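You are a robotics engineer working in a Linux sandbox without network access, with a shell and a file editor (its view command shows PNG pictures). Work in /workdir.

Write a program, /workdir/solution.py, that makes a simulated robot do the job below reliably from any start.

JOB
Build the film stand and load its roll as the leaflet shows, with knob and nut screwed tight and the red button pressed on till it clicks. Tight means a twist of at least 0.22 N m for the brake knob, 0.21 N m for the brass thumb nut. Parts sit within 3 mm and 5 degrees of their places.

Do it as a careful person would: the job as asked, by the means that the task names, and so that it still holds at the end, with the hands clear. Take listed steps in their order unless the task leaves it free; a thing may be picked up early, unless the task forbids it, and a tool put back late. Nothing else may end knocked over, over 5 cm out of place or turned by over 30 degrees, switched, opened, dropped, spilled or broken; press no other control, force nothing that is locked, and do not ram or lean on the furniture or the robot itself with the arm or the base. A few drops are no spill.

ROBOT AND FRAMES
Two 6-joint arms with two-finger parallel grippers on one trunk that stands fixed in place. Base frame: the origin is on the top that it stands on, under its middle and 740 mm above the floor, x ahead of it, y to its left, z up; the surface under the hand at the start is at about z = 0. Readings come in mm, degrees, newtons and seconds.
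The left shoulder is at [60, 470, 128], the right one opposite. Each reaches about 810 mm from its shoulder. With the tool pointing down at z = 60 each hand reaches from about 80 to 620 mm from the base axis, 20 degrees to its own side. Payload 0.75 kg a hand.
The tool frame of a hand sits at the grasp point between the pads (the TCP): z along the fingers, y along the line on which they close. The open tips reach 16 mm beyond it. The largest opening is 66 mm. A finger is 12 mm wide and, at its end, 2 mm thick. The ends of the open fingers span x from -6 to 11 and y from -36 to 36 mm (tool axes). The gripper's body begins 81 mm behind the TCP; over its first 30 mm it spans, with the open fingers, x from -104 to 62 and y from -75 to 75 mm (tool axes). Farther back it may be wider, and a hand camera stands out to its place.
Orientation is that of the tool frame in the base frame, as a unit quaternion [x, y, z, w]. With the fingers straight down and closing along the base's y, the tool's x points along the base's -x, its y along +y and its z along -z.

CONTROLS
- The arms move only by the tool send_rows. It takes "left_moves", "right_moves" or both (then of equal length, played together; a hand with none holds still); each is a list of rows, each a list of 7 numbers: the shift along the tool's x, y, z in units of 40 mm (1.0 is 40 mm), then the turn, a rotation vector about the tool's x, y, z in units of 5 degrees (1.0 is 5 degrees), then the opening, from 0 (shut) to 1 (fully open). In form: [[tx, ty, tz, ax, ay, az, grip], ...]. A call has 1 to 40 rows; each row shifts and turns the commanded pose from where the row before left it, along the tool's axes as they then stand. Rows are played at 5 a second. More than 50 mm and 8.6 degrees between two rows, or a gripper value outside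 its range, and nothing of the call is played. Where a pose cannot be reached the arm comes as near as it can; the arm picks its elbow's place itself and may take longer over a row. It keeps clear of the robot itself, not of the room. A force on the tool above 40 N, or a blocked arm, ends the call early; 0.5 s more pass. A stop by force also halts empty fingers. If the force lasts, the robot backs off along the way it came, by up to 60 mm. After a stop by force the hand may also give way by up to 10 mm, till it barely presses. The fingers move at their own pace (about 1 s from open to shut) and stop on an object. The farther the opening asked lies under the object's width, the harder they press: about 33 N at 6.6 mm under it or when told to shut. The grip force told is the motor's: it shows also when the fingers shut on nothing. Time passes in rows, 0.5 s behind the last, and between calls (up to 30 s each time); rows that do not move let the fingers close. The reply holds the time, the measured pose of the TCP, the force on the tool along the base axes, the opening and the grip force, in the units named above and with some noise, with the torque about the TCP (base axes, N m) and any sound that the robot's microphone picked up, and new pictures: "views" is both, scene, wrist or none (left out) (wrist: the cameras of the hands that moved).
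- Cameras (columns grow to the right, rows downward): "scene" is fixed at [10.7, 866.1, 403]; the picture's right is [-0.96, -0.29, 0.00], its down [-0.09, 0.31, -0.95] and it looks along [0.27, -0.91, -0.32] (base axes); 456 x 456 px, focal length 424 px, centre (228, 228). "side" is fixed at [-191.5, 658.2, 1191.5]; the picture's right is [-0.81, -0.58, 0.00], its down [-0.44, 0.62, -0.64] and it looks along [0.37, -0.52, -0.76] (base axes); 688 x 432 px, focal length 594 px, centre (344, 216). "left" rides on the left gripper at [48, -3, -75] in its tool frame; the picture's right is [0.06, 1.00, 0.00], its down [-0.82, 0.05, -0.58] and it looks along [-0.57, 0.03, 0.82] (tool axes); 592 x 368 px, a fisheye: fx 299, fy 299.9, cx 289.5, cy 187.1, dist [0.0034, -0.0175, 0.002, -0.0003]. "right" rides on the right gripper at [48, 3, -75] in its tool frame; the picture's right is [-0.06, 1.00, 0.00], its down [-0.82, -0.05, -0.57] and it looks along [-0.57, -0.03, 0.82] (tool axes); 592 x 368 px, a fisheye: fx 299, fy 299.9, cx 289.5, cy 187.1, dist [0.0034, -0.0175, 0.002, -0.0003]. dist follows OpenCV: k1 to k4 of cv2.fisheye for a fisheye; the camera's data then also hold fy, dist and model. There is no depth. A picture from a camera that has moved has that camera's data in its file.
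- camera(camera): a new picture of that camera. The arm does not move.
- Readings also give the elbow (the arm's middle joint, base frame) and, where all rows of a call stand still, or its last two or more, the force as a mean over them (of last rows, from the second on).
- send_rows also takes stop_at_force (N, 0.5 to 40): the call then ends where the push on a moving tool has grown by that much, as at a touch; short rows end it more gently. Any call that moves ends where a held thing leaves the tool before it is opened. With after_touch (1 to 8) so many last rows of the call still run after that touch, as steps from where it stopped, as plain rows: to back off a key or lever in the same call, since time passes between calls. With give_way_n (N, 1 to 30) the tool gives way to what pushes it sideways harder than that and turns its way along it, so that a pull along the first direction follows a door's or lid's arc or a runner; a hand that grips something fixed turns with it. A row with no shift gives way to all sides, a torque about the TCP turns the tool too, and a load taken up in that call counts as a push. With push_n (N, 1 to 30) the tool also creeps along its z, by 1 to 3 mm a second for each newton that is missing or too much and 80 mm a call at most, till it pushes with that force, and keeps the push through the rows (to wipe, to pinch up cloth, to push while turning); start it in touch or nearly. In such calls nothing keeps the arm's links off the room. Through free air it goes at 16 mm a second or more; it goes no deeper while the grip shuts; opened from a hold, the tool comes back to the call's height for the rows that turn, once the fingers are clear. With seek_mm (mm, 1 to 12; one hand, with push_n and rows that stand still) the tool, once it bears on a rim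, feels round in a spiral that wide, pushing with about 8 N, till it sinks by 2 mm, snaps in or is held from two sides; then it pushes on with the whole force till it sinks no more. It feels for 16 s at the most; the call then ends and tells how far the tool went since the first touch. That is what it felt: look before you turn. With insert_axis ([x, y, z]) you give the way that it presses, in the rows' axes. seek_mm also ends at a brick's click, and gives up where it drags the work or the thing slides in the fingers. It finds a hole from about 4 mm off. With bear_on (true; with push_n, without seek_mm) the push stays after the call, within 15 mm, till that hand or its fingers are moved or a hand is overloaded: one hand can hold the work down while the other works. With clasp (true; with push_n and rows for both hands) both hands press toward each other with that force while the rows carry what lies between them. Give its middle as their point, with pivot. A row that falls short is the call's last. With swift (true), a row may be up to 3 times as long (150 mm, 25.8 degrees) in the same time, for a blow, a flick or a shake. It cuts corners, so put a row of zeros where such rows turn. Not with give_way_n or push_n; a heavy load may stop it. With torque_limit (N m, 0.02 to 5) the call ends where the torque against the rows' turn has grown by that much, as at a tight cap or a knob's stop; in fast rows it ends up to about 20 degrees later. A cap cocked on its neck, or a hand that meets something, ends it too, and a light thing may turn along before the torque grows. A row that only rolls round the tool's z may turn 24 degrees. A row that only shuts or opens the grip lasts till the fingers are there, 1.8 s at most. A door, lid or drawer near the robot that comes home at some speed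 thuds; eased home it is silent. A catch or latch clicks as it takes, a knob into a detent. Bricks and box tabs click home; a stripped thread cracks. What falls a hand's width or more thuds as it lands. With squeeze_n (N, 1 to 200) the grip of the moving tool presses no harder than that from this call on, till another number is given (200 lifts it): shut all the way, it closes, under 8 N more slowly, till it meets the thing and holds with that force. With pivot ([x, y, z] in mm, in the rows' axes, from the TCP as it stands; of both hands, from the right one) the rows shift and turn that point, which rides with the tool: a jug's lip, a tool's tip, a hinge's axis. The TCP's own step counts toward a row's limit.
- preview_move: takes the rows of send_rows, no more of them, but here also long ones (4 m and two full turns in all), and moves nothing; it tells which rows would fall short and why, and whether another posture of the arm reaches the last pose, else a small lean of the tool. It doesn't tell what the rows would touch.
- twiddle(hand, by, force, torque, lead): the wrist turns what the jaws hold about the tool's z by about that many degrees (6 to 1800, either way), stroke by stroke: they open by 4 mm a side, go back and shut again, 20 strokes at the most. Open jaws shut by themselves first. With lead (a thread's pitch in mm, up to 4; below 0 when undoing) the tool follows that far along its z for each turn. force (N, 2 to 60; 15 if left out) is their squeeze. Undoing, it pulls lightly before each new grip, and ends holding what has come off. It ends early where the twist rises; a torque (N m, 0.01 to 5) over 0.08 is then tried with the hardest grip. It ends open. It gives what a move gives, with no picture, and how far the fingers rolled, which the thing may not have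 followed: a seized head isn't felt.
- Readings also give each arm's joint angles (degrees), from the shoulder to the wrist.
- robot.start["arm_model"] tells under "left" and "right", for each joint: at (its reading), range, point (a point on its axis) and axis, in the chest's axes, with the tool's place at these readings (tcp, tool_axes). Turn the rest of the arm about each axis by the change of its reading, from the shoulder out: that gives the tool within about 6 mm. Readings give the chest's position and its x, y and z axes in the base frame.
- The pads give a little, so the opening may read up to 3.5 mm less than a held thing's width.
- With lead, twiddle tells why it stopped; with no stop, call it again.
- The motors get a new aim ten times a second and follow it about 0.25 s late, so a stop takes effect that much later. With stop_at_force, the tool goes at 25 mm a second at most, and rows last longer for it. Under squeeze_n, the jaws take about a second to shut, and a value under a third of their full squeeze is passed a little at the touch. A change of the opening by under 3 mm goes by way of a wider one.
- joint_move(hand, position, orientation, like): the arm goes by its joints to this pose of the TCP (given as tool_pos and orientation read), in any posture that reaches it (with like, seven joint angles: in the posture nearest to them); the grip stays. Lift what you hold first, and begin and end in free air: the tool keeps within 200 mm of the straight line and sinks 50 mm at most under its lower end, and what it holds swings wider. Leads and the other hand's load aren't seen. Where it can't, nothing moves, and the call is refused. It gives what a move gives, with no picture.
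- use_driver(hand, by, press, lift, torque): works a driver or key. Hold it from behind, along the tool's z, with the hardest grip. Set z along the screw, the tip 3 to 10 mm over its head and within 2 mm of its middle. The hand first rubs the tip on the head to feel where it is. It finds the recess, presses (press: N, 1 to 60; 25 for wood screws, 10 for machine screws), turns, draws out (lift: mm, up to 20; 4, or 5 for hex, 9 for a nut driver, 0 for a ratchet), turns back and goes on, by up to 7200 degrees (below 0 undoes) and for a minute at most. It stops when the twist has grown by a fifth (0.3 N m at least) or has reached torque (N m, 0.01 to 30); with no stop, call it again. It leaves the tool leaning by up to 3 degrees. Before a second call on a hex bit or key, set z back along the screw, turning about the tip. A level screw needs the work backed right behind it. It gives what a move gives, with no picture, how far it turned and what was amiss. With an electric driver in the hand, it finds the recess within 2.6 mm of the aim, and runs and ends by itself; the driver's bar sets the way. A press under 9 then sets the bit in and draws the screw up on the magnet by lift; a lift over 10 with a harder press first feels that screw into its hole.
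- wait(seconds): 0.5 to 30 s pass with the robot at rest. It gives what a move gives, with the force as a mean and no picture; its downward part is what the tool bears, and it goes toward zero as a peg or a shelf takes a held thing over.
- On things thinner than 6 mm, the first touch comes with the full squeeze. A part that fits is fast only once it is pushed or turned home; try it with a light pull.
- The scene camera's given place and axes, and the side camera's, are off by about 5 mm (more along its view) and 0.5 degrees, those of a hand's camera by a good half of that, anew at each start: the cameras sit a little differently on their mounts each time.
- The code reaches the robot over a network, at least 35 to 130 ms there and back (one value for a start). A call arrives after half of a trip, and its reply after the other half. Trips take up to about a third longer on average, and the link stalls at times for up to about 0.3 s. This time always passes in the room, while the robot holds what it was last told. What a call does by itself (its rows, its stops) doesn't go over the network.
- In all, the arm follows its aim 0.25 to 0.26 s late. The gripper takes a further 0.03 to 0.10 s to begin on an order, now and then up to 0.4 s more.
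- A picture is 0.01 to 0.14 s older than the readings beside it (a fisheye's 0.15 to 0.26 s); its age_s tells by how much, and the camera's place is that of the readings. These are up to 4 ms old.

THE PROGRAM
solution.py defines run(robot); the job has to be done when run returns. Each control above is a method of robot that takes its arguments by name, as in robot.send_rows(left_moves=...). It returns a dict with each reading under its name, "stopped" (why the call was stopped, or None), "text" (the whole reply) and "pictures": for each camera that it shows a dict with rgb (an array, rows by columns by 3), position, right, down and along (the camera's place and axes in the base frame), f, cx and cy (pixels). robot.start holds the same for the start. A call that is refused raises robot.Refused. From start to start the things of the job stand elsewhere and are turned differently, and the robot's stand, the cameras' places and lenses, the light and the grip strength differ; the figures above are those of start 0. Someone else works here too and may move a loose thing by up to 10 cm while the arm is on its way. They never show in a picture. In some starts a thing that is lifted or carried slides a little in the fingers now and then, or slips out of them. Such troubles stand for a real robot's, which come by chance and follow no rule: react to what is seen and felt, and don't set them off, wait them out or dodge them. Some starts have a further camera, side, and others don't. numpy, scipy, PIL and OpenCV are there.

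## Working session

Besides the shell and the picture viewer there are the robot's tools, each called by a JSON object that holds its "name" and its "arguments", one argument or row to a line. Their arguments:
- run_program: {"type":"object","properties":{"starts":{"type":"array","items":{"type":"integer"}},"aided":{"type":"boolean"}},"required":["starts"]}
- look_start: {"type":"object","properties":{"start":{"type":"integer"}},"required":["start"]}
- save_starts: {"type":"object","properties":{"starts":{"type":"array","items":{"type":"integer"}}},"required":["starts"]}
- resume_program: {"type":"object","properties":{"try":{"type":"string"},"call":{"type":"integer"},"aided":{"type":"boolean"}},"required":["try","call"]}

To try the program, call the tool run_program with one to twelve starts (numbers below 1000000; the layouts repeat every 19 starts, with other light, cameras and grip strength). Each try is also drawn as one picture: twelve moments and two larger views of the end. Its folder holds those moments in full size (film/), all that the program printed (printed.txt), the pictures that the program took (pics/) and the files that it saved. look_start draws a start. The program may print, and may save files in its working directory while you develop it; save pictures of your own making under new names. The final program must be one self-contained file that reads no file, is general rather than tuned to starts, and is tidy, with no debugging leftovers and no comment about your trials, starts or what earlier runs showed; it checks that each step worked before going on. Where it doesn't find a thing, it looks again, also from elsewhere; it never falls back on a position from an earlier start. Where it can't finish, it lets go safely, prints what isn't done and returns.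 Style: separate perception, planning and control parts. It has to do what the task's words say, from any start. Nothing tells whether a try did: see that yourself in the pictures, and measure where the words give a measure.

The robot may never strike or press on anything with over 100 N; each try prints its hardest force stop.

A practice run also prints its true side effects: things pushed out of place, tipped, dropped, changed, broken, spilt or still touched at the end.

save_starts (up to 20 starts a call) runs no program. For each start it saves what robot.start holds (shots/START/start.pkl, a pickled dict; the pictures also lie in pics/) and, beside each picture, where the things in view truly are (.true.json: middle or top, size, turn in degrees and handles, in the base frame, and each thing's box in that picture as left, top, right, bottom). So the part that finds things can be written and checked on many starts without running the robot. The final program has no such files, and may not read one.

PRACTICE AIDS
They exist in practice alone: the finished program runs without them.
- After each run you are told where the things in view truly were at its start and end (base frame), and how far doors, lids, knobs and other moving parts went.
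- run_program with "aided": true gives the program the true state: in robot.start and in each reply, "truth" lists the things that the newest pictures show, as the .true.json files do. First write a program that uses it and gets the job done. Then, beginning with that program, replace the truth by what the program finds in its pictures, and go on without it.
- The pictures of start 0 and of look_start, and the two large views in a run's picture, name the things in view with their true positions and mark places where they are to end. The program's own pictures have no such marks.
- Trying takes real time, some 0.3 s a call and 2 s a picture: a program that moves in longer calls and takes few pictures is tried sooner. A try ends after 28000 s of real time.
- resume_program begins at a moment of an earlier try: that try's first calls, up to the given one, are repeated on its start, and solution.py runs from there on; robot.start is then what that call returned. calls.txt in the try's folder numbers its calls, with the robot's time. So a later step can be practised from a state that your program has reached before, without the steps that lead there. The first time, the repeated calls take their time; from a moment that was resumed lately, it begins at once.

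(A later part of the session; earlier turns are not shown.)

```bash
cd /workdir && cat src/c_percept.py
```

```text
# ======================================================================================
# Perception
# ======================================================================================

class Lens:
    """The fisheye of a hand camera."""
    FIELD = 61.0

    def __init__(self, picture):
        self.focal = np.array([picture["f"], picture["fy"]], float)
        self.centre = np.array([picture["cx"], picture["cy"]], float)
        self.dist = np.array(picture["dist"], float)
        self.size = np.array(picture["rgb"].shape[1::-1])
        columns, rows = np.meshgrid(np.arange(self.size[0]), np.arange(self.size[1]))
        self.sight = self.rays(np.dstack([columns, rows]))
        self.field = self.sight[..., 2] > np.cos(np.radians(self.FIELD))

    def _stretch(self, angle):
        a, k = angle * angle, self.dist
        return 1 + a * (k[0] + a * (k[1] + a * (k[2] + a * k[3])))

    def pixels(self, points):
        off_axis = np.maximum(np.hypot(points[..., 0], points[..., 1]), 1e-9)
        angle = np.minimum(np.arctan2(off_axis, points[..., 2]), 1.6)
        return points[..., :2] * (angle * self._stretch(angle) / off_axis)[..., None] * self.focal + self.centre

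    def rays(self, pixels):
        flat = (np.asarray(pixels, float) - self.centre) / self.focal
        radius = np.maximum(np.hypot(flat[..., 0], flat[..., 1]), 1e-9)
        angle = radius
        for _ in range(6):
            angle = radius / self._stretch(angle)
        return np.concatenate([flat * (np.sin(angle) / radius)[..., None], np.cos(angle)[..., None]], -1)


def tints_of(colours):
    """Colours as log red over green, log blue over green and log brightness."""
    logs = np.log(colours + np.float32(0.08))
    return logs @ np.float32([[1, 0, 1 / 3], [-1, -1, 1 / 3], [0, 1, 1 / 3]])


class View:
    """A picture, balanced so that the board is white, and the camera's pose for it."""
    CONTRAST = np.float32([[1 / 3, 1 / 3, 1 / 3], [0.9, -0.9, 0], [0.45, 0.45, -0.9]]).T

    def __init__(self, lens, rgb, grey, camera_pose, blind):
        self.lens, self.rgb, self.pose, self.blind, self.registered = lens, rgb, camera_pose, blind, False
        self.balance(grey)

    def balance(self, grey):
        self.colours = cv2.GaussianBlur(self.rgb.astype(np.float32), (0, 0), 0.7) / np.float32(grey)
        slopes = (self.colours[::4, 2::4] - self.colours[::4, :-2:4]) @ self.CONTRAST / 2
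        self.grain = float(np.median(np.linalg.norm(slopes, axis=-1)))

    @property
    def eye(self):
        return self.pose[:3, 3]

    def pixels(self, points):
        return self.lens.pixels((points - self.eye) @ self.pose[:3, :3])

    def rays(self, pixels):
        return self.lens.rays(pixels) @ self.pose[:3, :3].T

    def shows(self, pixels):
        spots = pixels.round().astype(int)
        held_in = np.clip(spots, 2, self.lens.size - 3)
        return (spots == held_in).all(-1) & ~self.blind[held_in[..., 1], held_in[..., 0]]

    def without(self, bodies):
        """The view with the silhouettes of known bodies blanked out."""
        mask = np.uint8(self.blind)
        for body in bodies:
            edges = body.outline(self.eye)
            edges = edges[edges.silhouette & self.shows(self.pixels(edges.points))]
            ends = [self.pixels(edges.points + k * body.solid.spacing / 2 * edges.tangents) for k in (-1, 1)]
            cv2.polylines(mask, list(np.stack(ends, 1).round().astype(np.int32)), False, 1, 4)
        view = copy.copy(self)
        view.blind = mask > 0
        return view

    def sample(self, pixels):
        pixels = pixels.astype(np.float32)
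        return cv2.remap(self.colours, pixels[..., 0], pixels[..., 1], cv2.INTER_LINEAR,
                         borderMode=cv2.BORDER_REPLICATE)

    def edges_across(self, pixels, normals, reach, colour, silhouette):
        """Offsets and weights of the picture's edges along lines through the pixels.

        On a silhouette, an edge counts the more the better its inner side shows the colour.
        """
        offsets = np.arange(-reach - 3, reach + 4)
        lines = pixels[:, None] + normals[:, None] * offsets[:, None]
        aside = 1.3 * normals[:, None, ::-1] * [1, -1]
        before, middle, after = (self.sample(lines + k * aside) for k in (-1, 0, 1))
        profile = (before + middle + after) / 3
        slope = np.linalg.norm((profile[:, 3:-1] - profile[:, 1:-3]) @ self.CONTRAST, axis=-1) / 2
        askew = np.linalg.norm((after - before)[:, 3:-3] @ self.CONTRAST, axis=-1) / 2.6
        low, peak, high = slope[:, :-2], slope[:, 1:-1], slope[:, 2:]
        strength = np.maximum(peak - askew - self.grain, 0) / (profile[:, 3:-3].mean(-1) + 0.4)
        weights = strength / (strength + 0.012) * ((peak >= low) & (peak > high)) * self.shows(lines[:, 3:-3])
        if colour:
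            like = colour.likeness(tints_of(profile))
            fitting = like[:, 6:] * (1 - 0.6 * like[:, :-6])
            weights *= np.where(silhouette[:, None], colour.stray + (1 - colour.stray) * fitting, 0.7)
        return offsets[3:-3] + np.clip(0.5 * (low - high) / np.minimum(low - 2 * peak + high, -1e-9), -1, 1), weights


@dataclass
class Fit:
    """Where the edges put a frame, how sure that is, and how well the edges agree."""
    pose: np.ndarray
    covariance: np.ndarray
    support: float
    count: int


def edge_matches(body, view, frame, reach, screens, inner_edges):
    """For the body's visible outline: how it moves across itself with the frame, and the edges near it."""
    edges = body.outline(view.eye)
    if not inner_edges:
        edges = edges[edges.silhouette]
    edges = edges[view.shows(view.pixels(edges.points))]
    for screen in screens:
        edges = edges[~screen.hides(edges.points, view.eye, 1.0)]
    if not len(edges):
        return None
    pixels = view.pixels(edges.points)
    slopes = np.stack([view.pixels(edges.points + 0.1 * axis) - pixels for axis in frame[:3, :3].T], -1) * 10
    along = unit(np.einsum("nij,nj->ni", slopes, edges.tangents @ frame[:3, :3]))
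    normals = along[:, ::-1] * [1, -1]
    shift = np.einsum("ni,nij->nj", normals, slopes)
    motion = np.c_[shift, np.radians(cross(apply(invert(frame), edges.points), shift))]
    return (motion, edges.silhouette, *view.edges_across(pixels, normals, reach, body.colour, edges.silhouette))


def fit_edges(bodies, views, frame, covariance, first_blur, screens=()):
    """Move the bodies, as one with the frame, onto the edges in the views.

    The covariance is that of the frame's pose before, in its own axes. Edges are first matched
    loosely (first_blur, in pixels), then ever more closely. Screens stay put and hide what is behind.
    """
    blurs, last_blur = [first_blur], 0.8 if len(views) == 1 else 1.3
    while blurs[-1] > last_blur:
        blurs.append(max(0.45 * blurs[-1], last_blur))
    prior, current = np.linalg.inv(covariance), frame
    for blur in blurs:
        moved = [body.moved(current @ invert(frame)) for body in bodies]
        matches = [edge_matches(body, view, current, int(2 * blur + 2), [*screens, *moved[:k], *moved[k + 1:]], blur < 3)
                   for view in views for k, body in enumerate(moved)]
        if not any(matches):
            return Fit(frame, covariance, 0.0, 0)
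        motion, silhouette, offsets, weights = (np.concatenate(column) for column in zip(*filter(None, matches)))
        so_far, change = difference(frame, current), np.zeros(6)
        for _ in range(8):
            near = weights * np.exp(-0.5 * ((offsets - (motion @ change)[:, None]) / blur) ** 2)
            total = near.sum(1)
            weighted = motion.T / (total + 0.15) / (1.7 * blur) ** 2
            information = prior + (weighted * total) @ motion
            change = np.linalg.solve(information, weighted @ (near * offsets).sum(1) - prior @ so_far)
        current = current @ step(change)
    support = np.average(np.minimum(near.max(1) / 0.5, 1), weights=np.where(silhouette, 1, 0.35))
    return Fit(current, np.linalg.inv(information), float(support), len(motion))


def spreads(*values):
    """Covariance of independent errors."""
    return np.diag(np.square(np.concatenate([np.atleast_1d(v) for v in values]).astype(float)))


class Strip:
    """Some straight edges, all of them silhouettes."""

    def __init__(self, lines):
        points, tangents = (np.concatenate(column) for column in zip(*(spread(a, b, 2.0) for a, b in lines)))
        self.edges = Outline(points, tangents, np.ones(len(points), bool))

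    def outline(self, _eye):
        return self.edges

    def hides(self, points, _eye, _margin):
        return np.zeros(len(points), bool)


class HandCamera:
    """A hand camera: its lens, its pose on the tool and what the fingers hide of its picture."""
    FINGER_COLOUR = Colour((0.03, -0.04, -1.0), (0.1, 0.1, 0.25))

    def __init__(self, hand, start):
        picture = start["pictures"][hand]
        self.lens = Lens(picture)
        axes = Rotation.from_matrix(np.transpose([picture["right"], picture["down"], picture["along"]]))
        self.mount = invert(read_pose(start, hand)) @ pose(picture["position"], axes.as_matrix())
        self.grey = np.array([0.86, 1.0, 1.1]) * np.median(picture["rgb"][..., 1])

    def find_mount(self, rgb, opening):
        """Correct the camera's pose on the tool by where the fingers show."""
        lines = []
        for side in (-1, 1):
            back, heel, tip, outer, knuckle = FINGER_BORDER * [1, side, 1] + [0, side * opening / 2, 0]
            for a, b, first, last in ((back, heel, 0.15, 0.97), (heel, tip, 0.1, 0.9), (outer, knuckle, 0.03, 0.6)):
                lines.append((a + (b - a) * first, a + (b - a) * last)[::-side])
        fingers = Body(Strip(lines), np.eye(4), self.FINGER_COLOUR)
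        view = View(self.lens, rgb, self.grey, self.mount, ~self.lens.field)
        fits = []
        for shift in itertools.product((-3.5, 0, 3.5), (-2.5, 2.5), (-4, 4)):
            start = pose(shift)
            fits.append(fit_edges([fingers.moved(start)], [view], start, spreads([3] * 3, [0.25] * 3), 8))
        best = max(fits, key=lambda fit: fit.support)
        if best.support > 0.6:
            self.mount = invert(best.pose) @ self.mount
        return best.support

    def blind_spots(self, opening):
        mask = np.uint8(~self.lens.field)
        width, height = self.lens.size
        border = np.array([(-34, 9, -72), *FINGER_BORDER[1:4], (18.5, 22.5, -32), (24, 45, -36)])
        for side in (-1, 1):
            corners = border * [1, side, 1] + [0, side * opening / 2, 0]
            points = np.concatenate([np.linspace(a, b, 6) for a, b in zip(corners, corners[1:])])
            line = self.lens.pixels(apply(invert(self.mount), points))
            far = width / 2 + side * width
            polygon = np.vstack([line, (far, line[-1, 1]), (far, 2 * height), (line[0, 0], 2 * height)])
            cv2.fillPoly(mask, [polygon.round().astype(np.int32)], 1)
        return cv2.dilate(mask, np.ones((7, 7), np.uint8)) > 0

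    def _free_round(self):
        """For each pixel, how far the nearest blind spot or border is while the fingers are open."""
        return cv2.distanceTransform(np.pad(np.uint8(~self.blind_spots(FULL_OPENING)), 1), cv2.DIST_L2, 3)

    def would_show(self, tool, points, screens=()):
        """How well a part at each of the points would show with the tool at that pose, from 0 to 1."""
        camera = tool @ self.mount
        local = apply(invert(camera), points)
        columns, rows = np.clip(self.lens.pixels(local).round().astype(int) + 1, 0, self.lens.size + 1).T
        reach = np.linalg.norm(local, axis=1)
        shown = self._free_round[rows, columns] * reach / self.lens.focal[0] > 22
        for screen in screens:
            shown &= ~screen.hides(points, camera[:3, 3], 2.0)
        return shown * np.clip((520 - reach) / 250, 0, 1)

    def view(self, rgb, tool, opening):
        return View(self.lens, rgb, self.grey, tool @ self.mount, self.blind_spots(opening))


class Calibration:
    """Where a hand truly is for given readings of its motors: a Kalman filter fed by pictures.

    Its state: shift of the arm (3), joint offsets (6), bending under weight (2), tilt of the
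    camera (3) and an error of the tool's pose that holds only near the present posture (6).
    """
    LOCAL = spreads([0.9] * 3, [0.15] * 3)

    def __init__(self, arm, shift=8.0, yaw=1.5):
        self.arm, self.state, self.posture = arm, np.zeros(20), None
        self.state[9:11] = 0.05, 0.1
        self.covariance = spreads([shift, shift, 2], [yaw, 1.5, 1.5, 2.5, 2.5, 2.5], [0.12, 0.25], [0.35] * 3, [0] * 6)

    def _bending(self, joints, x):
        return x[3:9] + np.r_[0, x[9:11], 0, 0, 0] * self.arm.weight_torques(joints)

    @staticmethod
    def _at_tool(x):
        return step(x[14:] + np.r_[0, 0, 0, x[11:14]])

    def true_pose(self, joints, x=None):
        x = self.state if x is None else x
        return shifted(self.arm.forward(joints + self._bending(joints, x)), x[:3]) @ self._at_tool(x)

    def joints_for(self, tool):
        """The readings at which the tool truly has that pose; None if it is out of reach."""
        bent = self.arm.inverse(shifted(tool @ invert(self._at_tool(self.state)), -self.state[:3]))
        return None if bent is None else bent - self._bending(bent, self.state)

    def shift_tool(self, joints, shift):
        """Take the likeliest errors that move what the camera sees on the table by the shift."""
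        tool = self.true_pose(joints)
        eye = apply(tool, (48, 0, -75))
        sight = tool[:3, :3] @ (-0.57, 0, 0.82)
        spot = apply(invert(tool), eye - sight * eye[2] / sight[2])
        slopes = np.transpose([(apply(self.true_pose(joints, self.state + 0.01 * e), spot) - apply(tool, spot)) * 100
                               for e in np.eye(20)])
        self.state = self.state + self.covariance @ slopes.T @ np.linalg.solve(slopes @ self.covariance @ slopes.T, shift)

    def predict(self, joints):
        """The true pose at new readings, and its covariance in the tool's axes."""
        moved = np.inf if self.posture is None else np.linalg.norm((joints - self.posture) * [1, 1, 1, 0.5, 0.5, 0.3])
        self.posture, kept = joints, np.exp(-moved / 25)
        fading = np.r_[np.ones(14), np.full(6, kept)]
        self.state, self.covariance = self.state * fading, self.covariance * np.outer(fading, fading)
        self.covariance[14:, 14:] += (1 - kept ** 2) * self.LOCAL
        tool = self.true_pose(joints)
        self.slopes = np.transpose([difference(tool, self.true_pose(joints, self.state + 0.01 * e)) * 100
                                    for e in np.eye(20)])
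        self.expected = tool, self.slopes @ self.covariance @ self.slopes.T + spreads([0.25] * 3, [0.06] * 3)
        return self.expected

    def correct(self, tool, covariance):
        """Take in the pose that a picture gave, starting from the last prediction."""
        expected, before = self.expected
        gain = self.covariance @ self.slopes.T @ np.linalg.inv(before)
        self.state = self.state + gain @ difference(expected, tool)
        self.covariance = self.covariance - gain @ (before - covariance) @ gain.T
```

```bash
cd /workdir && cat src/d_scene.py
```

```text
@dataclass
class Sighting:
    """A part's pose as the pictures show it."""
    CREDIBLE, PLAIN = 0.62, 0.76
    pose: np.ndarray
    support: float
    count: int

    @property
    def evidence(self):
        return self.count * (self.support - 0.55)


class Scene:
    """What is known of the room: the board, the stand, the leaflet, and each part, loose or mounted."""

    def __init__(self, stand):
        self.board, self.stand, self.leaflet = stand, stand, stand @ LEAFLET_BEHIND_STAND
        self.loose, self.mounted, self.last_seen = {}, {}, {}
        self.absences, self.failed_picks = [], []

    def place_of(self, part):
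        return self.stand @ pose(part.place)

    def height_on_rod(self, part):
        return self.mounted[part][2, 3] - part.place[2]

    def forget(self, part):
        """The part is not where it was thought to be."""
        self.last_seen[part] = part.middle(self.loose.pop(part) if part in self.loose else self.mounted.pop(part))

    def is_ruled_out(self, part, where):
        """Whether close looks have twice failed to show the part there."""
        return sum(absent is part and np.linalg.norm(spot - part.middle(where)) < 12 for absent, spot in self.absences) >= 2

    def move_stand(self, stand):
        self.mounted = {part: stand @ invert(self.stand) @ where for part, where in self.mounted.items()}
        self.stand = stand

    def with_mounted(self, parts):
        """The scene as it will be once these parts are on."""
        later = copy.copy(self)
        later.loose = {part: where for part, where in self.loose.items() if part not in parts}
        later.mounted = {part: self.place_of(part) for part in parts}
        return later

    def base(self):
        return [Body(BOARD, self.board, GREY), Body(PLATE, self.stand, GREEN)]

    def rods(self):
        return [Body(solid, self.stand) for solid in (SPINDLE, POST, STUD)]

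    def furniture(self):
        return [Body(PEG, self.board), Body(LEAFLET, self.leaflet, WHITE), *MAST, *PEDESTALS]

    def walls(self):
        return [Body(solid, self.board) for solid in WALLS]

    def parts(self, but=None):
        return [part.at(where) for part, where in {**self.loose, **self.mounted}.items() if part is not but]

    def landmarks(self):
        """The bodies whose places on the stand are well known, and the others, which may hide them."""
        steady = [part for part in self.mounted if not part.period and part not in FASTENERS]
        others = [part.at(where) for part, where in {**self.loose, **self.mounted}.items() if part not in steady]
        return [self.base()[1], *(part.at(self.mounted[part]) for part in steady)], others + self.furniture()

    def bodies(self, but=None):
        return self.base() + self.rods() + self.furniture() + self.walls() + self.parts(but)

    def ground(self, points):
        """Height of the table, the board or the plate under the points."""
        over = [(abs(apply(invert(body.pose), points) - body.solid.middle) < body.solid.half)[..., :2].all(-1) for body in self.base()]
        return np.maximum(over[0] * BOARD_TOP, over[1] * PLATE_TOP)

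    def settled(self, part, where):
        """The pose moved up or down until the part rests on the ground."""
        points = apply(where, part.skin)
        return raised(where, (self.ground(points) - points[:, 2]).max())

    def at_rest(self, part, where):
        """The pose into which the part would tip from that one, its middle sinking straight down."""
        middle, rotation = part.middle(where), where[:3, :3]
        points = part.skin - UP * part.height / 2

        def heights(rotations):
            turned = points @ rotations.transpose(0, 2, 1)
            return (self.ground(middle + turned) - turned[..., 2]).max(1)

        for angle in (8, 3, 1):
            tips = np.array([np.eye(3), *(turn(about_z(yaw)[0] * angle) for yaw in range(0, 360, 15))])
            effort = np.r_[0, np.full(24, 0.04 * angle)]
            while best := (heights(tips @ rotation) + effort).argmin():
                rotation = tips[best] @ rotation
        if abs(rotation[2, 2]) > np.cos(np.radians(2.5)):
            rotation = swing(rotation[:, 2], UP * np.sign(rotation[2, 2])) @ rotation
        return self.settled(part, pose(middle, rotation) @ invert(part.to_middle))

    def is_work_area(self, point):
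        under_leaflet = abs(apply(invert(self.leaflet), point)[1]) < 228 and apply(invert(self.board), point)[0] > 150
        return 20 < point[0] < 720 and abs(point[1]) < 560 and np.hypot(*point[:2]) > 60 and not under_leaflet

    def work_area(self):
        """Points all over the ground where a part may lie, at about the height of one."""
        points = np.array([point for point in np.mgrid[30:720:20, -550:551:20, :1].reshape(3, -1).T if self.is_work_area(point)])
        return points + UP * (self.ground(points)[:, None] + 12)


def register(view, tool, covariance, scene, held=()):
    """The tool's true pose, by the stand's edges in the view; None if they do not tell it."""
    deviation = np.sqrt(np.diag(covariance))
    blur = float(np.clip(deviation[:3].max() + 3 * deviation[3:].max(), 2.5, 20))
    landmarks, screens = scene.landmarks()
    landmarks += scene.base()[:1] + (scene.rods() if blur < 5 else [])
    fit = fit_edges(landmarks, [view], tool, covariance, blur, [*held, *screens])
    if fit.count < 25 or fit.support < 0.5:
        return None
    return Fit(tool @ invert(fit.pose) @ tool, fit.covariance, fit.support, fit.count)


def board_colour(view, scene):
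    """The colour of the board in the picture; None if too little of it shows."""
    grid = np.mgrid[-160:121:8, -320:321:8, 12:13].reshape(3, -1).T
    pixels = view.pixels(apply(scene.board, grid[PLATE.gap(grid) > 20]))
    columns, rows = pixels[view.shows(pixels)].round().astype(int).T
    return np.median(view.rgb[rows, columns], axis=0) if len(rows) > 600 else None


def find_stand(view):
    """The rough pose of the stand, from the green of its plate; None if it does not show."""
    cell, (width, length) = 4.0, 2 * PLATE.half[:2]
    xs, ys = np.meshgrid(np.arange(100, 660, cell), np.arange(-360, 360, cell), indexing="ij")
    pixels = view.pixels(np.dstack([xs, ys, np.full(xs.shape, PLATE_TOP)]))
    green = np.float32(np.where(view.shows(pixels), 2 * GREEN.likeness(tints_of(view.sample(pixels))) - 1, 0))
    offsets = np.moveaxis(np.mgrid[-34:35, -34:35, :1][..., 0], 0, -1) * cell
    best = (0.35, None)
    for yaw in range(-88, 92, 4):
        outside = (abs(offsets @ about_z(yaw))[..., :2] - (width / 2, length / 2)).max(-1)
        kernel = np.float32((outside < 0) - 0.7 * ((outside > 4) & (outside < 20))) / (outside < 0).sum()
        match = cv2.filter2D(green, -1, kernel, borderType=cv2.BORDER_CONSTANT)
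        spot = np.unravel_index(match.argmax(), match.shape)
        if match[spot] > best[0]:
            best = match[spot], pose((xs[spot], ys[spot], 0), about_z(yaw))
    return best[1]


def find_pushed_stand(view, scene, held=()):
    """The stand's new pose, if the view shows it elsewhere than it was; else None."""
    landmarks, screens = scene.landmarks()

    def fit_from(start, shift, yaw, blur):
        bodies = [body.moved(start @ invert(scene.stand)) for body in landmarks]
        return fit_edges(bodies, [view], start, spreads([shift, shift, 0.7], [0.2, 0.2, yaw]), blur, [*held, *screens])

    unmoved = fit_from(scene.stand, 0.7, 0.4, 2)
    if unmoved.count < 50 or unmoved.support > 0.6:
        return None
    starts = [start for start in (scene.stand, find_stand(view)) if start is not None]
    best = max((fit_from(start, 6, 5, 12) for start in starts), key=lambda fit: fit.support)
    if best.count < 50 or best.support < max(0.57, unmoved.support + 0.2):
        return None
    return pose(best.pose[:3, 3] * [1, 1, 0], swing(best.pose[:3, 2], UP) @ best.pose[:3, :3])


def resting_turns(part, upright_only):
    """The ways in which the part may be turned as it lies about."""
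    spins = np.arange(0, part.period, 10) if part is BAR else [0, 20, 40] if part.period else [0]
    upright = [about_z(spin) for spin in spins]
    if upright_only:
        return upright
    if part is BAR:
        return [about_z(yaw) @ about_y(tilt) for yaw in range(0, 180, 10) for tilt in (0, 30, -30, 90)]
    tilts = (25, 55, 90) if part.reversible else (25, 55, 90, 125, 155)
    return (upright + [r @ about_y(180) for r in upright if not part.reversible]
            + [about_z(yaw) @ about_y(tilt) @ about_z(part.period / 2) for tilt in tilts
               for yaw in range(0, 360, 20 if tilt == 90 else 30) if not (part.reversible and tilt == 90 and yaw >= 180)])


class Finder:
    """Searches views for loose parts: templates of their edges give guesses, which are then fitted."""
    TILE, BINS, MARGIN = 48, 8, 200

    def __init__(self, views, scene):
        known = [*scene.base(), Body(LEAFLET, scene.leaflet), *scene.parts()]
        self.views, self.scene = [view.without(known) for view in views], scene
        self.edges = [self._edge_maps(view) for view in self.views]

    def _edge_maps(self, view):
        """Strength and direction (as a bin) of the picture's edges."""
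        contrast = view.colours @ View.CONTRAST
        dx, dy = (cv2.Sobel(contrast, cv2.CV_32F, k, 1 - k) / 8 for k in (1, 0))
        xx, xy, yy = (dx * dx).sum(-1), (dx * dy).sum(-1), (dy * dy).sum(-1)
        strength = np.maximum(np.sqrt(np.hypot(xx - yy, 2 * xy)) - 1.5 * view.grain, 0) / (contrast[..., 0] + 0.4)
        strength = np.float32(strength / (strength + 0.02) * ~view.blind)
        return strength, np.arctan2(2 * xy, xx - yy) / 2 / np.pi * self.BINS

    def _guesses(self, part, view, strength, direction, turns):
        like = cv2.dilate(part.colour.likeness(tints_of(view.colours)), np.ones((7, 7)))
        strength, half = strength * like, self.TILE // 2
        maps = [cv2.dilate(np.float32(strength * (abs((direction - k + 4) % self.BINS - 4) < 0.9)), np.ones((4, 4)))
                for k in range(self.BINS)]
        maps = np.pad(np.uint8(np.where(view.blind, 0.3, maps) * 100), ((0, 0), *[(self.MARGIN + half,) * 2] * 2))
        windows = np.lib.stride_tricks.sliding_window_view(maps, (self.TILE, self.TILE), (1, 2))
        for tile in itertools.product(*(range(half, size, self.TILE) for size in view.lens.size)):
            middle = self._over_ground(view, tile, part.height / 2)
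            if middle is None:
                continue
            size = view.lens.focal[0] * max(part.radius, part.height / 2) / np.linalg.norm(middle - view.eye)
            low, high = np.maximum(np.subtract(tile, half + int(size)), 0), np.add(tile, half + int(size))
            if strength[low[1]:high[1], low[0]:high[0]].sum() < 3 * size:
                continue
            for rotation in turns:
                edges = part.at(pose(middle, rotation) @ invert(part.to_middle)).outline(view.eye)
                edges = edges[::1 + len(edges) // 70]
                pixels = view.pixels(edges.points)
                along = view.pixels(edges.points + 0.1 * edges.tangents) - pixels
                bins = np.round(np.arctan2(along[:, 0], -along[:, 1]) / np.pi * self.BINS).astype(int) % self.BINS
                columns, rows = np.clip(pixels.round().astype(int) + self.MARGIN, 0, view.lens.size + 2 * self.MARGIN).T
                scores = windows[bins, rows, columns].mean(0) / 100
                row, column = np.unravel_index(scores.argmax(), scores.shape)
                lift = -apply(pose(rotation=rotation), part.skin - UP * part.height / 2)[:, 2].min()
                found = self._over_ground(view, np.add(tile, (column - half, row - half)), lift)
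                if scores[row, column] > 0.25 and found is not None and self.scene.is_work_area(found):
                    yield scores[row, column], pose(found, rotation)

    def _over_ground(self, view, pixel, lift):
        """The point on a pixel's ray that lies so high over the ground; None if that is far away."""
        ray, ground = view.rays(np.array(pixel, float)), BOARD_TOP / 2
        for _ in range(2):
            reach = (view.eye[2] - ground - lift) / max(-ray[2], 1e-3)
            point = view.eye + ray * reach
            ground = self.scene.ground(point)
        return point if 40 < reach < 560 else None

    def find(self, part, upright_only):
        """The best sighting of the part; None if there is no good one."""
        turns = resting_turns(part, upright_only)
        guesses = [guess for view, maps in zip(self.views, self.edges) for guess in self._guesses(part, view, *maps, turns)]
        chosen = []
        for _, middle in sorted(guesses, key=lambda guess: -guess[0]):
            near = [other for other in chosen if distance(other, middle) < 14]
            if len(near) < 5 and all(np.linalg.norm(difference(other, middle)[3:]) > 12 for other in near):
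                chosen.append(middle)
            if len(chosen) == (8 if upright_only else 16):
                break
        sightings = [sight(part, middle @ invert(part.to_middle), self.views, self.scene, 6, 12) for middle in chosen]
        credible = (s for s in sightings if s.support > Sighting.CREDIBLE and not self.scene.is_ruled_out(part, s.pose))
        return max(credible, key=lambda s: s.evidence, default=None)


def fit_part(part, where, views, shift, tilt, spin, screens, stray=Colour.stray):
    """Fit a part near a pose, given how far off that may be (shift: along the base axes)."""
    frame = pose(part.middle(where))
    axis = where[:3, 2:3]
    covariance = spreads(np.broadcast_to(shift, 3), [tilt] * 3)
    covariance[3:, 3:] += ((spin if part.period else 0.01) ** 2 - tilt ** 2) * axis @ axis.T
    views = [view for view in views if np.linalg.norm(view.eye - frame[:3, 3]) < 560] or views
    nearest = min(np.linalg.norm(view.eye - frame[:3, 3]) for view in views)
    blur = float(np.clip(300 * (np.max(shift) + np.radians(tilt) * part.radius / 2) / nearest, 2, 9))
    fit = fit_edges([part.at(where, stray)], views, frame, covariance, blur, screens)
    return Sighting(fit.pose @ invert(frame) @ where, fit.support, fit.count)


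def sight(part, where, views, scene, shift, tilt, stray=Colour.stray):
    """Fit a loose part near a pose, first freely and then at rest. A pose in which nothing would hold it up counts less."""
    screens = scene.rods() + scene.furniture() + scene.parts(but=part)
    free = fit_part(part, where, views, shift, tilt, 12, screens, stray)
    middle = part.middle(free.pose)
    ray = min((middle - view.eye for view in views), key=np.linalg.norm)
    resting = free.pose
    for _ in range(2):
        resting = scene.at_rest(part, resting)
        resting = shifted(resting, middle + ray / min(ray[2], -1) * (part.middle(resting) - middle)[2] - part.middle(resting))
    at_rest = fit_part(part, resting, views, (2, 2, 0.7), 0.3 if abs(resting[2, 2]) > 0.999 else 2, 5, screens, stray)
    propped = any(body.gap(apply(free.pose, part.skin)).min() < 3 for body in screens)
    hovering = free.pose[2, 3] - scene.settled(part, free.pose)[2, 3]
    free.support -= (0.07 if propped else 0.22) + (0 if abs(hovering) < 4 else 0.1 if -7 < hovering < 25 else 0.4)
    sighting = max(at_rest, free, key=lambda sighting: sighting.support)
    if part.reversible and sighting.pose[2, 2] < 0:
        sighting.pose = sighting.pose @ pose(UP * part.height, about_y(180))
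    return sighting


def sight_again(part, view, scene):
    """A loose part as a close view shows it, near where it was seen before."""
    where = scene.loose[part]
    sightings = [sight(part, where, [view], scene, 5, 6, Colour.LENIENT)]
    if sightings[0].support < 0.85:
        sightings += [sight(part, shifted(where, (x, y, 0)), [view], scene, 2, 2, Colour.LENIENT)
                      for x, y in itertools.product((-4, 0, 4), repeat=2)]
    return max(sightings, key=lambda sighting: sighting.support)


def find_parts(parts, views, scene):
    """Put those of the parts that the views show into the scene: the plain upright ones first."""
    for upright_only, needed in ((True, Sighting.PLAIN), (False, Sighting.CREDIBLE)):
        finder = Finder(views, scene)
        found = {part: finder.find(part, upright_only) for part in parts if part not in scene.loose}
        for part in sorted(filter(found.get, found), key=lambda part: -found[part].support):
            middle = part.middle(found[part].pose)
            if found[part].support > needed and all(body.gap(middle) > 0 for body in scene.parts()):
                scene.loose[part] = found[part].pose


def find_on_rod(part, view, scene):
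    """How the part is off its place on its rod, as a shift and a turn; None if the view does not show it there."""
    place, screens = scene.place_of(part), scene.rods() + scene.furniture() + scene.parts(but=part)
    for height in np.arange(0, entry_height(part), 5.5):
        fit = max((fit_part(part, raised(place, height) @ pose(rotation=about_z(spin)), [view], (1.5, 1.5, 4), 1, 10, screens)
                   for spin in ((0, 20, 40) if part is KNOB else (0,))), key=lambda fit: fit.support)
        off = difference(place, fit.pose)
        if fit.support > 0.7 and fit.count >= 18 and np.hypot(*off[:2]) < 4.5 and off[2] > -3.5:
            return off
    return None


@dataclass
class Shot:
    """A hand camera's picture, with the readings that go with it."""
    side: str
    rgb: np.ndarray
    joints: np.ndarray
    opening: float


class Vision:
    """Turns the hand cameras' shots into views whose poses are true to the stand."""

    def __init__(self, start):
        self.arms = {side: Arm(side, start) for side in HANDS}
        self.cameras = {side: HandCamera(side, start) for side in HANDS}
        self.calibrations = {side: Calibration(self.arms[side]) for side in HANDS}

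    def tool_in(self, shot):
        return self.calibrations[shot.side].true_pose(shot.joints)

    def view(self, shot):
        return self.cameras[shot.side].view(shot.rgb, self.tool_in(shot), shot.opening)

    def _calibrated(self, shot, fit):
        """The view of a shot, once the calibration has taken in its fit."""
        if fit:
            self.calibrations[shot.side].correct(fit.pose, fit.covariance)
        view = self.view(shot)
        view.registered = fit is not None
        return view

    def see(self, shot, scene, load=None):
        """The view of a new shot. Its landmarks correct the calibration, and the scene if the stand has been pushed."""
        tool, covariance = self.calibrations[shot.side].predict(shot.joints)
        view, held = self.view(shot), [load.body(tool)] if load else []
        fit = register(view, tool, covariance, scene, held)
        fitted = self.cameras[shot.side].view(shot.rgb, fit.pose, shot.opening) if fit else view
        if (stand := find_pushed_stand(fitted, scene, held)) is not None:
            scene.move_stand(stand)
            fit = register(view, tool, covariance, scene, held)
        return self._calibrated(shot, fit)

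    def stand_in(self, shot):
        return find_stand(self.view(shot))

    def _calibrate(self, shots, scene, shift, yaw):
        """Calibrate both arms afresh by their shots. The first shot of each has to show the stand."""
        views = []
        for side in HANDS:
            own = [shot for shot in shots if shot.side == side]
            self.calibrations[side] = Calibration(self.arms[side], shift, yaw)
            off = scene.stand[:3, 3] - self.stand_in(own[0])[:3, 3]
            self.calibrations[side].shift_tool(own[0].joints, off)
            for shot in own:
                tool, covariance = self.calibrations[side].predict(shot.joints)
                views.append(self._calibrated(shot, register(self.view(shot), tool, covariance, scene)))
            greys = [board_colour(view, scene) for view in views[-len(own):] if view.registered]
            if not any(grey is not None for grey in greys):
                raise Trouble(f"the {side} camera does not make out the stand")
            self.cameras[side].grey = np.median([grey for grey in greys if grey is not None], axis=0)
        return views

    def first_scene(self, shots):
        """The stand and the leaflet from shots of both hands, and the views of those shots."""
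        rough = self.stand_in(shots[0])
        self._calibrate(shots, Scene(rough), shift=30, yaw=4)
        true, seen = zip(*((c.arm.shoulder, c.arm.shoulder + c.state[:3] * [1, 1, 0]) for c in self.calibrations.values()))
        back = pose(np.mean(true, 0), swing(seen[0] - seen[1], true[0] - true[1])) @ pose(-np.mean(seen, 0))
        scene = Scene(back @ rough)
        views = self._calibrate(shots, scene, shift=8, yaw=1.5)
        leaflet = fit_edges([Body(LEAFLET, scene.leaflet, WHITE)], views, scene.leaflet, spreads([6, 20, 3], [1, 1, 2]), 20)
        scene.leaflet = leaflet.pose
        return scene, views


def fit_load(load, view, tool, screens):
    """The load as the view shows it in the fingers, which keep it midway between them, and the fit's support.

    If it does not show as it was taken, it is looked for slid between the pads, and then swung as well.
    """
    def fit_from(x, z, pitch):
        start = shifted(turned_about(load.pose, PAD_MIDDLE, about_y(pitch)), (x, 0, z))
        frame = tool @ pose(load.part.middle(start))
        covariance = spreads([2.5, 0.6, 2.5], [0.8, 5, 0.8])
        if not load.part.period:
            across = np.eye(3) - 0.999 * np.outer(start[:3, 2], start[:3, 2])
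            covariance[3:, 3:] = across @ covariance[3:, 3:] @ across
        fit = fit_edges([load.part.at(tool @ start, Colour.LENIENT)], [view], frame, covariance, 9, screens)
        return replace(load, pose=invert(tool) @ fit.pose @ invert(frame) @ tool @ start), fit.support

    best = fit_from(0, 0, 0)
    for pitches, enough, gain in (((0,), 0.8, 0.05), ((-16, 16), 0.62, 0.15)):
        if best[1] < enough:
            other = max(itertools.starmap(fit_from, itertools.product((-5, 0, 5), (-4, 4), pitches)), key=lambda result: result[1])
            best = other if other[1] > best[1] + gain else best
    return best
```

```bash
cd /workdir && cat src/e_plan.py
```

```text
# ======================================================================================
# Planning
# ======================================================================================

class Room:
    """The bodies round a hand, and the table under them."""
    PLENTY = 12.0

    def __init__(self, bodies, table=True):
        self.table = table
        self.boxes = [(body, body.skin().min(0), body.skin().max(0)) for body in bodies]

    def clearance(self, points, needed):
        """The least room that is left over round the points, up to PLENTY."""
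        least = min(self.PLENTY, (points[:, 2] - needed).min() if self.table else np.inf)
        reach = needed[:, None] + self.PLENTY
        below, above = points - reach, points + reach
        lowest, highest = below.min(0), above.max(0)
        for body, low, high in self.boxes:
            if least < 0:
                break
            if (highest > low).all() and (lowest < high).all():
                near = ((above > low) & (below < high)).all(1)
                if near.any():
                    least = min(least, (body.gap(points[near]) - needed[near]).min())
        return least


@dataclass
class Choice:
    """A pose for a part, what it costs, and how far above it the fingers have to let go."""
    cost: float
    where: np.ndarray
    drop: float = 0.0


def cheapest(choices):
    return min((choice for choice in choices if choice.cost is not None), key=lambda choice: choice.cost, default=None)


@dataclass
class Plan:
    """Which hand takes a part and how; and where it is set down on the way, if it has to be."""
    cost: float
    side: str
    load: Load
    tool: np.ndarray
    stopover: np.ndarray = None
    roominess: float = 1.0


@functools.cache
def loads_of(part):
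    """The ways of holding a part, as (cost, load), the best first."""
    low, high = part.band
    line = UP * np.arange(low + 0.25, high, 0.5)[:, None]
    pitches = (0, 12, 24, 36, 48, 60, 75, 90) + (() if part.reversible else (110, 135, 155, 180))
    sides = [(90 if part is BAR else 0, part.width, 0.0)] + [(30, 43.0, 1.0)] * (part is KNOB)
    found = []
    for pitch, height, (spin, width, cost) in itertools.product(
            sorted({sign * pitch for pitch in pitches for sign in (1, -1)}),
            np.arange(low - 6, high + 6, max(1.5, (high - low) / 8)), sides):
        tool = pose(UP * height, about_z(spin) @ about_y(-pitch) @ FINGERS_DOWN) @ pose(-PAD_MIDDLE)
        load = Load(part, invert(tool), width)
        x, _, z = apply(load.pose, line).T
        back, front, _ = finger_section(z)
        contact = 0.5 * ((z < FINGER_TIP - 0.5) & (z > -20) & (x > back) & (x < front)).sum()
        gripper, _ = gripper_surface(2 + (2 * part.radius if part.period else width))
        if contact > 4.5 and load.body(np.eye(4)).gap(gripper).min() > 0.9:
            lever = abs(height - part.height / 2) * (0.01 + abs(np.sin(np.radians(pitch))) / 40)
            found.append((cost + 8 / contact + lever + abs(pitch) / 30, load))
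    return sorted(found, key=lambda entry: entry[0])


def follow(part, tool, before, after):
    """The tool pose moved as the part has moved; a turn after which the part looks alike does not count."""
    if part.period:
        spin = difference(before, after)[5]
        return after @ pose(rotation=about_z(-part.period * round(spin / part.period))) @ invert(before) @ tool
    middle = part.middle(before)
    return shifted(turned_about(tool, middle, swing(before[:3, 2], after[:3, 2])), part.middle(after) - middle)


def hover_over(tool):
    """The pose from which the hand looks at a part and goes in to take it."""
    return tool @ pose(-UP * 55)


def turning_opening(part):
    """The opening at which the fingers swing round a screwed part without touching it."""
    return round(2 * part.radius + 16)


def strain(joints):
    """How awkward a posture is: the arm stretched, or the wrist straight or wound up."""
    return max(0, 50 - joints[2]) / 20 + max(0, 40 - joints[4]) / 15 + (joints[3] / 90) ** 2 + (joints[5] / 150) ** 2


class Planner:
    """Finds holds, postures and routes in the scene, for handling one part."""
    ROOMINESS, RELEASE_PLAY = (1.0, 0.55, 0.15), 5.0
    OVER_ROD, LONGEST_DROP, CRUISING_HEIGHT, TURNING_HEIGHT = 14.0, 36.0, 115.0, 23.0

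    def __init__(self, scene, calibrations, part=None, roominess=1.0):
        """The roominess is the share of its usual distances that the hand keeps."""
        self.scene, self.calibrations, self.part, self.roominess = scene, calibrations, part, roominess
        self.room = Room(scene.bodies(but=part))
        self.surroundings = Room(scene.furniture() + scene.rods() + scene.parts(but=part), table=False)

    def pick_opening(self, load):
        return load.opening(2.5 + 5.5 * self.roominess)

    def posture(self, side, tool):
        joints = self.calibrations[side].joints_for(tool)
        return joints if self.calibrations[side].arm.allows(joints) else None

    def _surface(self, side, joints, tool, opening):
        """Points on the gripper and inside the arm, and the room that each needs."""
        points, needed = gripper_surface(opening)
        upper, fore, _, _ = self.calibrations[side].arm.links(joints)
        inside = np.vstack([apply(upper, UP * Arm.UPPER_ARM), apply(fore, UP * np.linspace(0, Arm.FOREARM, 7)[:, None])])
        return np.concatenate([apply(tool, points), inside]), np.r_[needed * self.roominess, np.full(len(inside), 52.0)]

    def _cost(self, side, tools, opening, rooms=()):
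        """The cost of passing through the tool poses; None if one is out of reach or not clear."""
        postures = []
        for tool in tools:
            postures.append(self.posture(side, tool))
            if postures[-1] is None:
                return None
        surfaces = []
        for joints, tool in zip(postures, tools):
            surfaces.append(self._surface(side, joints, tool, opening))
            if any(room.clearance(*surfaces[-1]) < 0 for room in (self.room, *rooms)):
                return None
        return max(map(strain, postures)) + (1 - self.surroundings.clearance(*surfaces[0]) / Room.PLENTY) ** 2

    def _can_let_go(self, side, load, tool):
        return all(self._cost(side, [tool], load.opening(play)) is not None for play in (self.RELEASE_PLAY, 0))

    def pick_cost(self, side, load, tool):
        """The cost of going in to take the part at that pose of the tool; None if it cannot be done."""
        if tool[2, 2] > -0.45:
            return None
        way = [tool, between(tool, hover_over(tool), 0.4), hover_over(tool), raised(tool, 40)]
        cost = self._cost(side, way, self.pick_opening(load), [Room([load.body(tool)], table=False)])
        failures = sum(np.linalg.norm(difference(failed, tool)) < 28 for failed in self.scene.failed_picks)
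        return None if cost is None else cost + 2 * abs(tool[2, 1]) + 0.7 * failures ** 2

    def pick(self, side, load, where):
        """The best turn of a lying part's frame for taking it with that hold."""
        turns = [where @ pose(rotation=about_z(spin)) for spin in np.arange(0, 360, self.part.period or 15)]
        return cheapest(Choice(self.pick_cost(side, load, load.tool_for(turned)), turned) for turned in turns)

    def mount(self, side, load):
        """The best turn of the part for putting it on its rod."""
        choices, entry = [], entry_height(self.part)
        for spin in range(0, 360, 180 if self.part is BAR else 15):
            where = self.scene.place_of(self.part) @ pose(rotation=about_z(spin))
            tool, opening = load.tool_for(where), load.opening(self.RELEASE_PLAY)
            top = raised(tool, entry + self.OVER_ROD)
            if self.posture(side, top) is None:
                continue
            drops = np.arange(0, self.LONGEST_DROP + 1, 3) if self.part in SLIDING_PARTS else [rest_height(self.part)]
            drop = next((d for d in drops if self._can_let_go(side, load, raised(tool, d))), None)
            if drop is not None:
                cost = self._cost(side, [*(raised(tool, h) for h in np.arange(drop, entry, 25)), top], opening)
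                if cost is not None:
                    choices.append(Choice(cost + drop / 40, where, drop))
        return cheapest(choices)

    def set_down(self, side, load, spot, tilt):
        """The best pose for setting the part down at a spot, leaning by the tilt toward the hand's side."""
        choices, lean = [], load.pose[2, :3] * [1, 1, 0]
        axis = cross(UP, unit(lean)) if np.linalg.norm(lean) > 0.05 else load.pose[1, :3]
        for yaw in range(0, 360, 15):
            middle = pose(spot, about_z(yaw) @ turn(axis * tilt))
            where = self.scene.settled(self.part, middle @ invert(self.part.to_middle))
            tool = load.tool_for(raised(where, 1))
            way = [tool, raised(tool, 40), hover_over(tool)]
            choices.append(Choice(self._cost(side, way, load.opening(self.RELEASE_PLAY)), where))
        return cheapest(choices)

    def _frames(self, where):
        """The part's frame turned so that its y is level, and upside down as well where that is the same."""
        if not self.part.period and abs(where[2, 2]) < 0.999:
            where = where @ pose(rotation=about_z(np.degrees(np.arctan2(where[2, 1], where[2, 0]))))
        return [where] + [where @ pose(UP * self.part.height, about_y(180))] * int(self.part.reversible and where[2, 2] < 0.7)

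    def _picks(self, where):
        """The ways of taking the part, by the cost of their holds; each is worked out only when it is asked for."""
        for (cost, load), side, frame in itertools.product(loads_of(self.part), HANDS, self._frames(where)):
            yield cost, side, load, functools.cache(functools.partial(self.pick, side, load, frame))

    def can_take(self, where):
        return any(find_pick() for *_, find_pick in self._picks(where))

    def direct(self, where, first_found=False):
        """The best plan that takes the part from where it lies onto its rod in one hold."""
        best = None
        for cost, side, load, find_pick in self._picks(where):
            if best and (first_found or cost + 0.8 > best.cost):
                break
            pick = find_pick()
            mount = pick and self.mount(side, load)
            if mount and (not best or cost + pick.cost + mount.cost < best.cost):
                best = Plan(cost + pick.cost + mount.cost, side, load, load.tool_for(pick.where))
        return best

    def _free_spots(self):
        """Spots on the board with room round them, those that both hands reach well first."""
        spots = apply(self.scene.board, np.mgrid[-135:91:25, -290:291:29, 30:31].reshape(3, -1).T)
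        plate = Body(PLATE, self.scene.stand)
        gaps = np.min([body.gap(spots - UP * 15) for body in (plate, *self.scene.furniture(), *self.scene.parts(self.part))], 0)
        spots = spots[gaps > max(self.part.radius, self.part.height / 2) + 25]
        spots = spots[np.argsort(np.linalg.norm((spots[:, :2] - (210, 0)) * (1, 0.8), axis=1))]
        chosen = []
        for spot in spots:
            if all(np.linalg.norm(spot - other) > 45 for other in chosen):
                chosen.append(spot)
        return chosen

    def by_stopover(self, where):
        """A plan that sets the part down where it can be taken anew: upright, or as nearly so as it can be."""
        spots = list(itertools.islice((spot for spot in self._free_spots()[:14]
                                       if self.direct(self.scene.settled(self.part, pose(spot)), first_found=True)), 5))
        picks, leaning = list(self._picks(where)), angle_between(where[:3, 2], UP)
        for tilt in [0] + [tilt for tilt in (30, 60, 90) if tilt < leaning - 35]:
            best = None
            for cost, side, load, find_pick in picks:
                if best and cost + 0.8 > best.cost:
                    break
                if angle_between(load.pose[2, :3], -UP) - tilt < 55 and (pick := find_pick()):
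                    down = next(filter(None, (self.set_down(side, load, spot, tilt) for spot in spots)), None)
                    if down and (not best or cost + pick.cost + down.cost < best.cost):
                        best = Plan(cost + pick.cost + down.cost, side, load, load.tool_for(pick.where), down.where)
            if best:
                return best
        return None

    def resting_place(self, side, load):
        """Where the hand can set down what it holds: upright, or as nearly so as it can be."""
        for tilt, spot in itertools.product((0, 30, 60, 90, 135, 180), self._free_spots()[:12]):
            if down := self.set_down(side, load, spot, tilt):
                return down.where
        raise Trouble("there is no place to set it down")

    def turning(self, part):
        """The hand that best turns a part on its rod, and the pose in which it grips it: leaning, if the arm is short."""
        centre, turned = raised(self.scene.place_of(part), self.TURNING_HEIGHT)[:3, 3], self.scene.mounted[part][:3, :3]
        plans = []
        for side, lean, spin in itertools.product(HANDS, range(7), range(0, 360, 60)):
            outward = unit((centre - self.calibrations[side].arm.shoulder) * [1, 1, 0])
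            tool = pose(centre, turn(cross(outward, UP) * lean) @ turned @ about_z(spin) @ FINGERS_DOWN)
            top = self.posture(side, raised(tool, 20))
            if top is not None and top[2] > 24 and top[5] < -90:
                cost = self._cost(side, [tool, raised(tool, 20)], turning_opening(part))
                plans.append(Plan(cost and cost + lean / 2, side, None, tool))
        if not (best := cheapest(plans)):
            raise Trouble("no hand can turn it")
        return best.side, best.tool

    def lookout(self, cameras, spots, weights):
        """The hand and the pose from which the spots show best by their weights, and how well each shows from there."""
        options = [(side, on_side(side, position, yaw, pitch=-15)) for side in HANDS for yaw in range(-90, 91, 45)
                   for position in itertools.product(range(120, 520, 95), range(20, 440, 100), (190, 260))]
        options.sort(key=lambda option: -cameras[option[0]].would_show(option[1], spots) @ weights)
        clear = (option for option in options if self._cost(option[0], [option[1], raised(option[1], -12)], FULL_OPENING) is not None)
        screens = self.scene.furniture() + self.scene.parts(but=self.part)
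        return max(((side, tool, cameras[side].would_show(tool, spots, screens)) for side, tool in itertools.islice(clear, 24)),
                   key=lambda option: option[2] @ weights)

    def _lifted(self, arm, joints, height):
        """Postures with the tool that much higher: straight above, or else nearer to the shoulder or farther from it."""
        tool = raised(arm.forward(joints), height)
        inward = unit((arm.shoulder - tool[:3, 3]) * [1, 1, 0])
        nearer = (arm.inverse(shifted(tool, inward * pull)) for pull in range(0, height + 1, 15))
        farther = (arm.inverse(shifted(tool, -inward * height * share)) for share in (0.4, 0.8))
        return [*itertools.islice(filter(arm.allows, nearer), 1), *filter(arm.allows, farther)]

    def _is_clear(self, side, start, end, opening, load, room_to_spare, lowest):
        arm = self.calibrations[side].arm
        span = difference(arm.forward(start), arm.forward(end))
        for joints in np.linspace(start, end, 2 + int(np.linalg.norm(span[:3]) / 15 + abs(end - start).max() / 8)):
            tool = self.calibrations[side].true_pose(joints)
            points, needed = self._surface(side, joints, tool, opening)
            if load:
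                points, needed = np.concatenate([points, load.body(tool).skin()]), np.r_[needed, np.ones(len(load.part.skin))]
            if points[:, 2].min() < lowest or self.room.clearance(points, needed) < room_to_spare:
                return False
        return True

    def route(self, side, start, end, opening, load):
        """Postures that lead from one to the other: up, across and down."""
        arm = self.calibrations[side].arm
        is_clear = functools.partial(self._is_clear, side, opening=opening, load=load)
        lowest = self.CRUISING_HEIGHT if distance(arm.forward(start), arm.forward(end)) > 70 else 0

        @functools.cache
        def above(k, height):
            foot = (start, end)[k]
            tops = (top for top in self._lifted(arm, foot, height)
                    if is_clear((3 * foot + top) / 4, top, room_to_spare=-2, lowest=0))
            return next(tops, None) if height else foot

        pairs = sorted(itertools.product((0, 25, 50, 80, 120, 170, 230), repeat=2), key=sum)
        for room_to_spare, heights in itertools.product((7, 2, -3), pairs):
            first, second = above(0, heights[0]), above(1, heights[1])
            if first is not None and second is not None and is_clear(first, second, room_to_spare=room_to_spare, lowest=lowest):
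                return [first, second, end]
        raise Trouble("there is no clear route")
```

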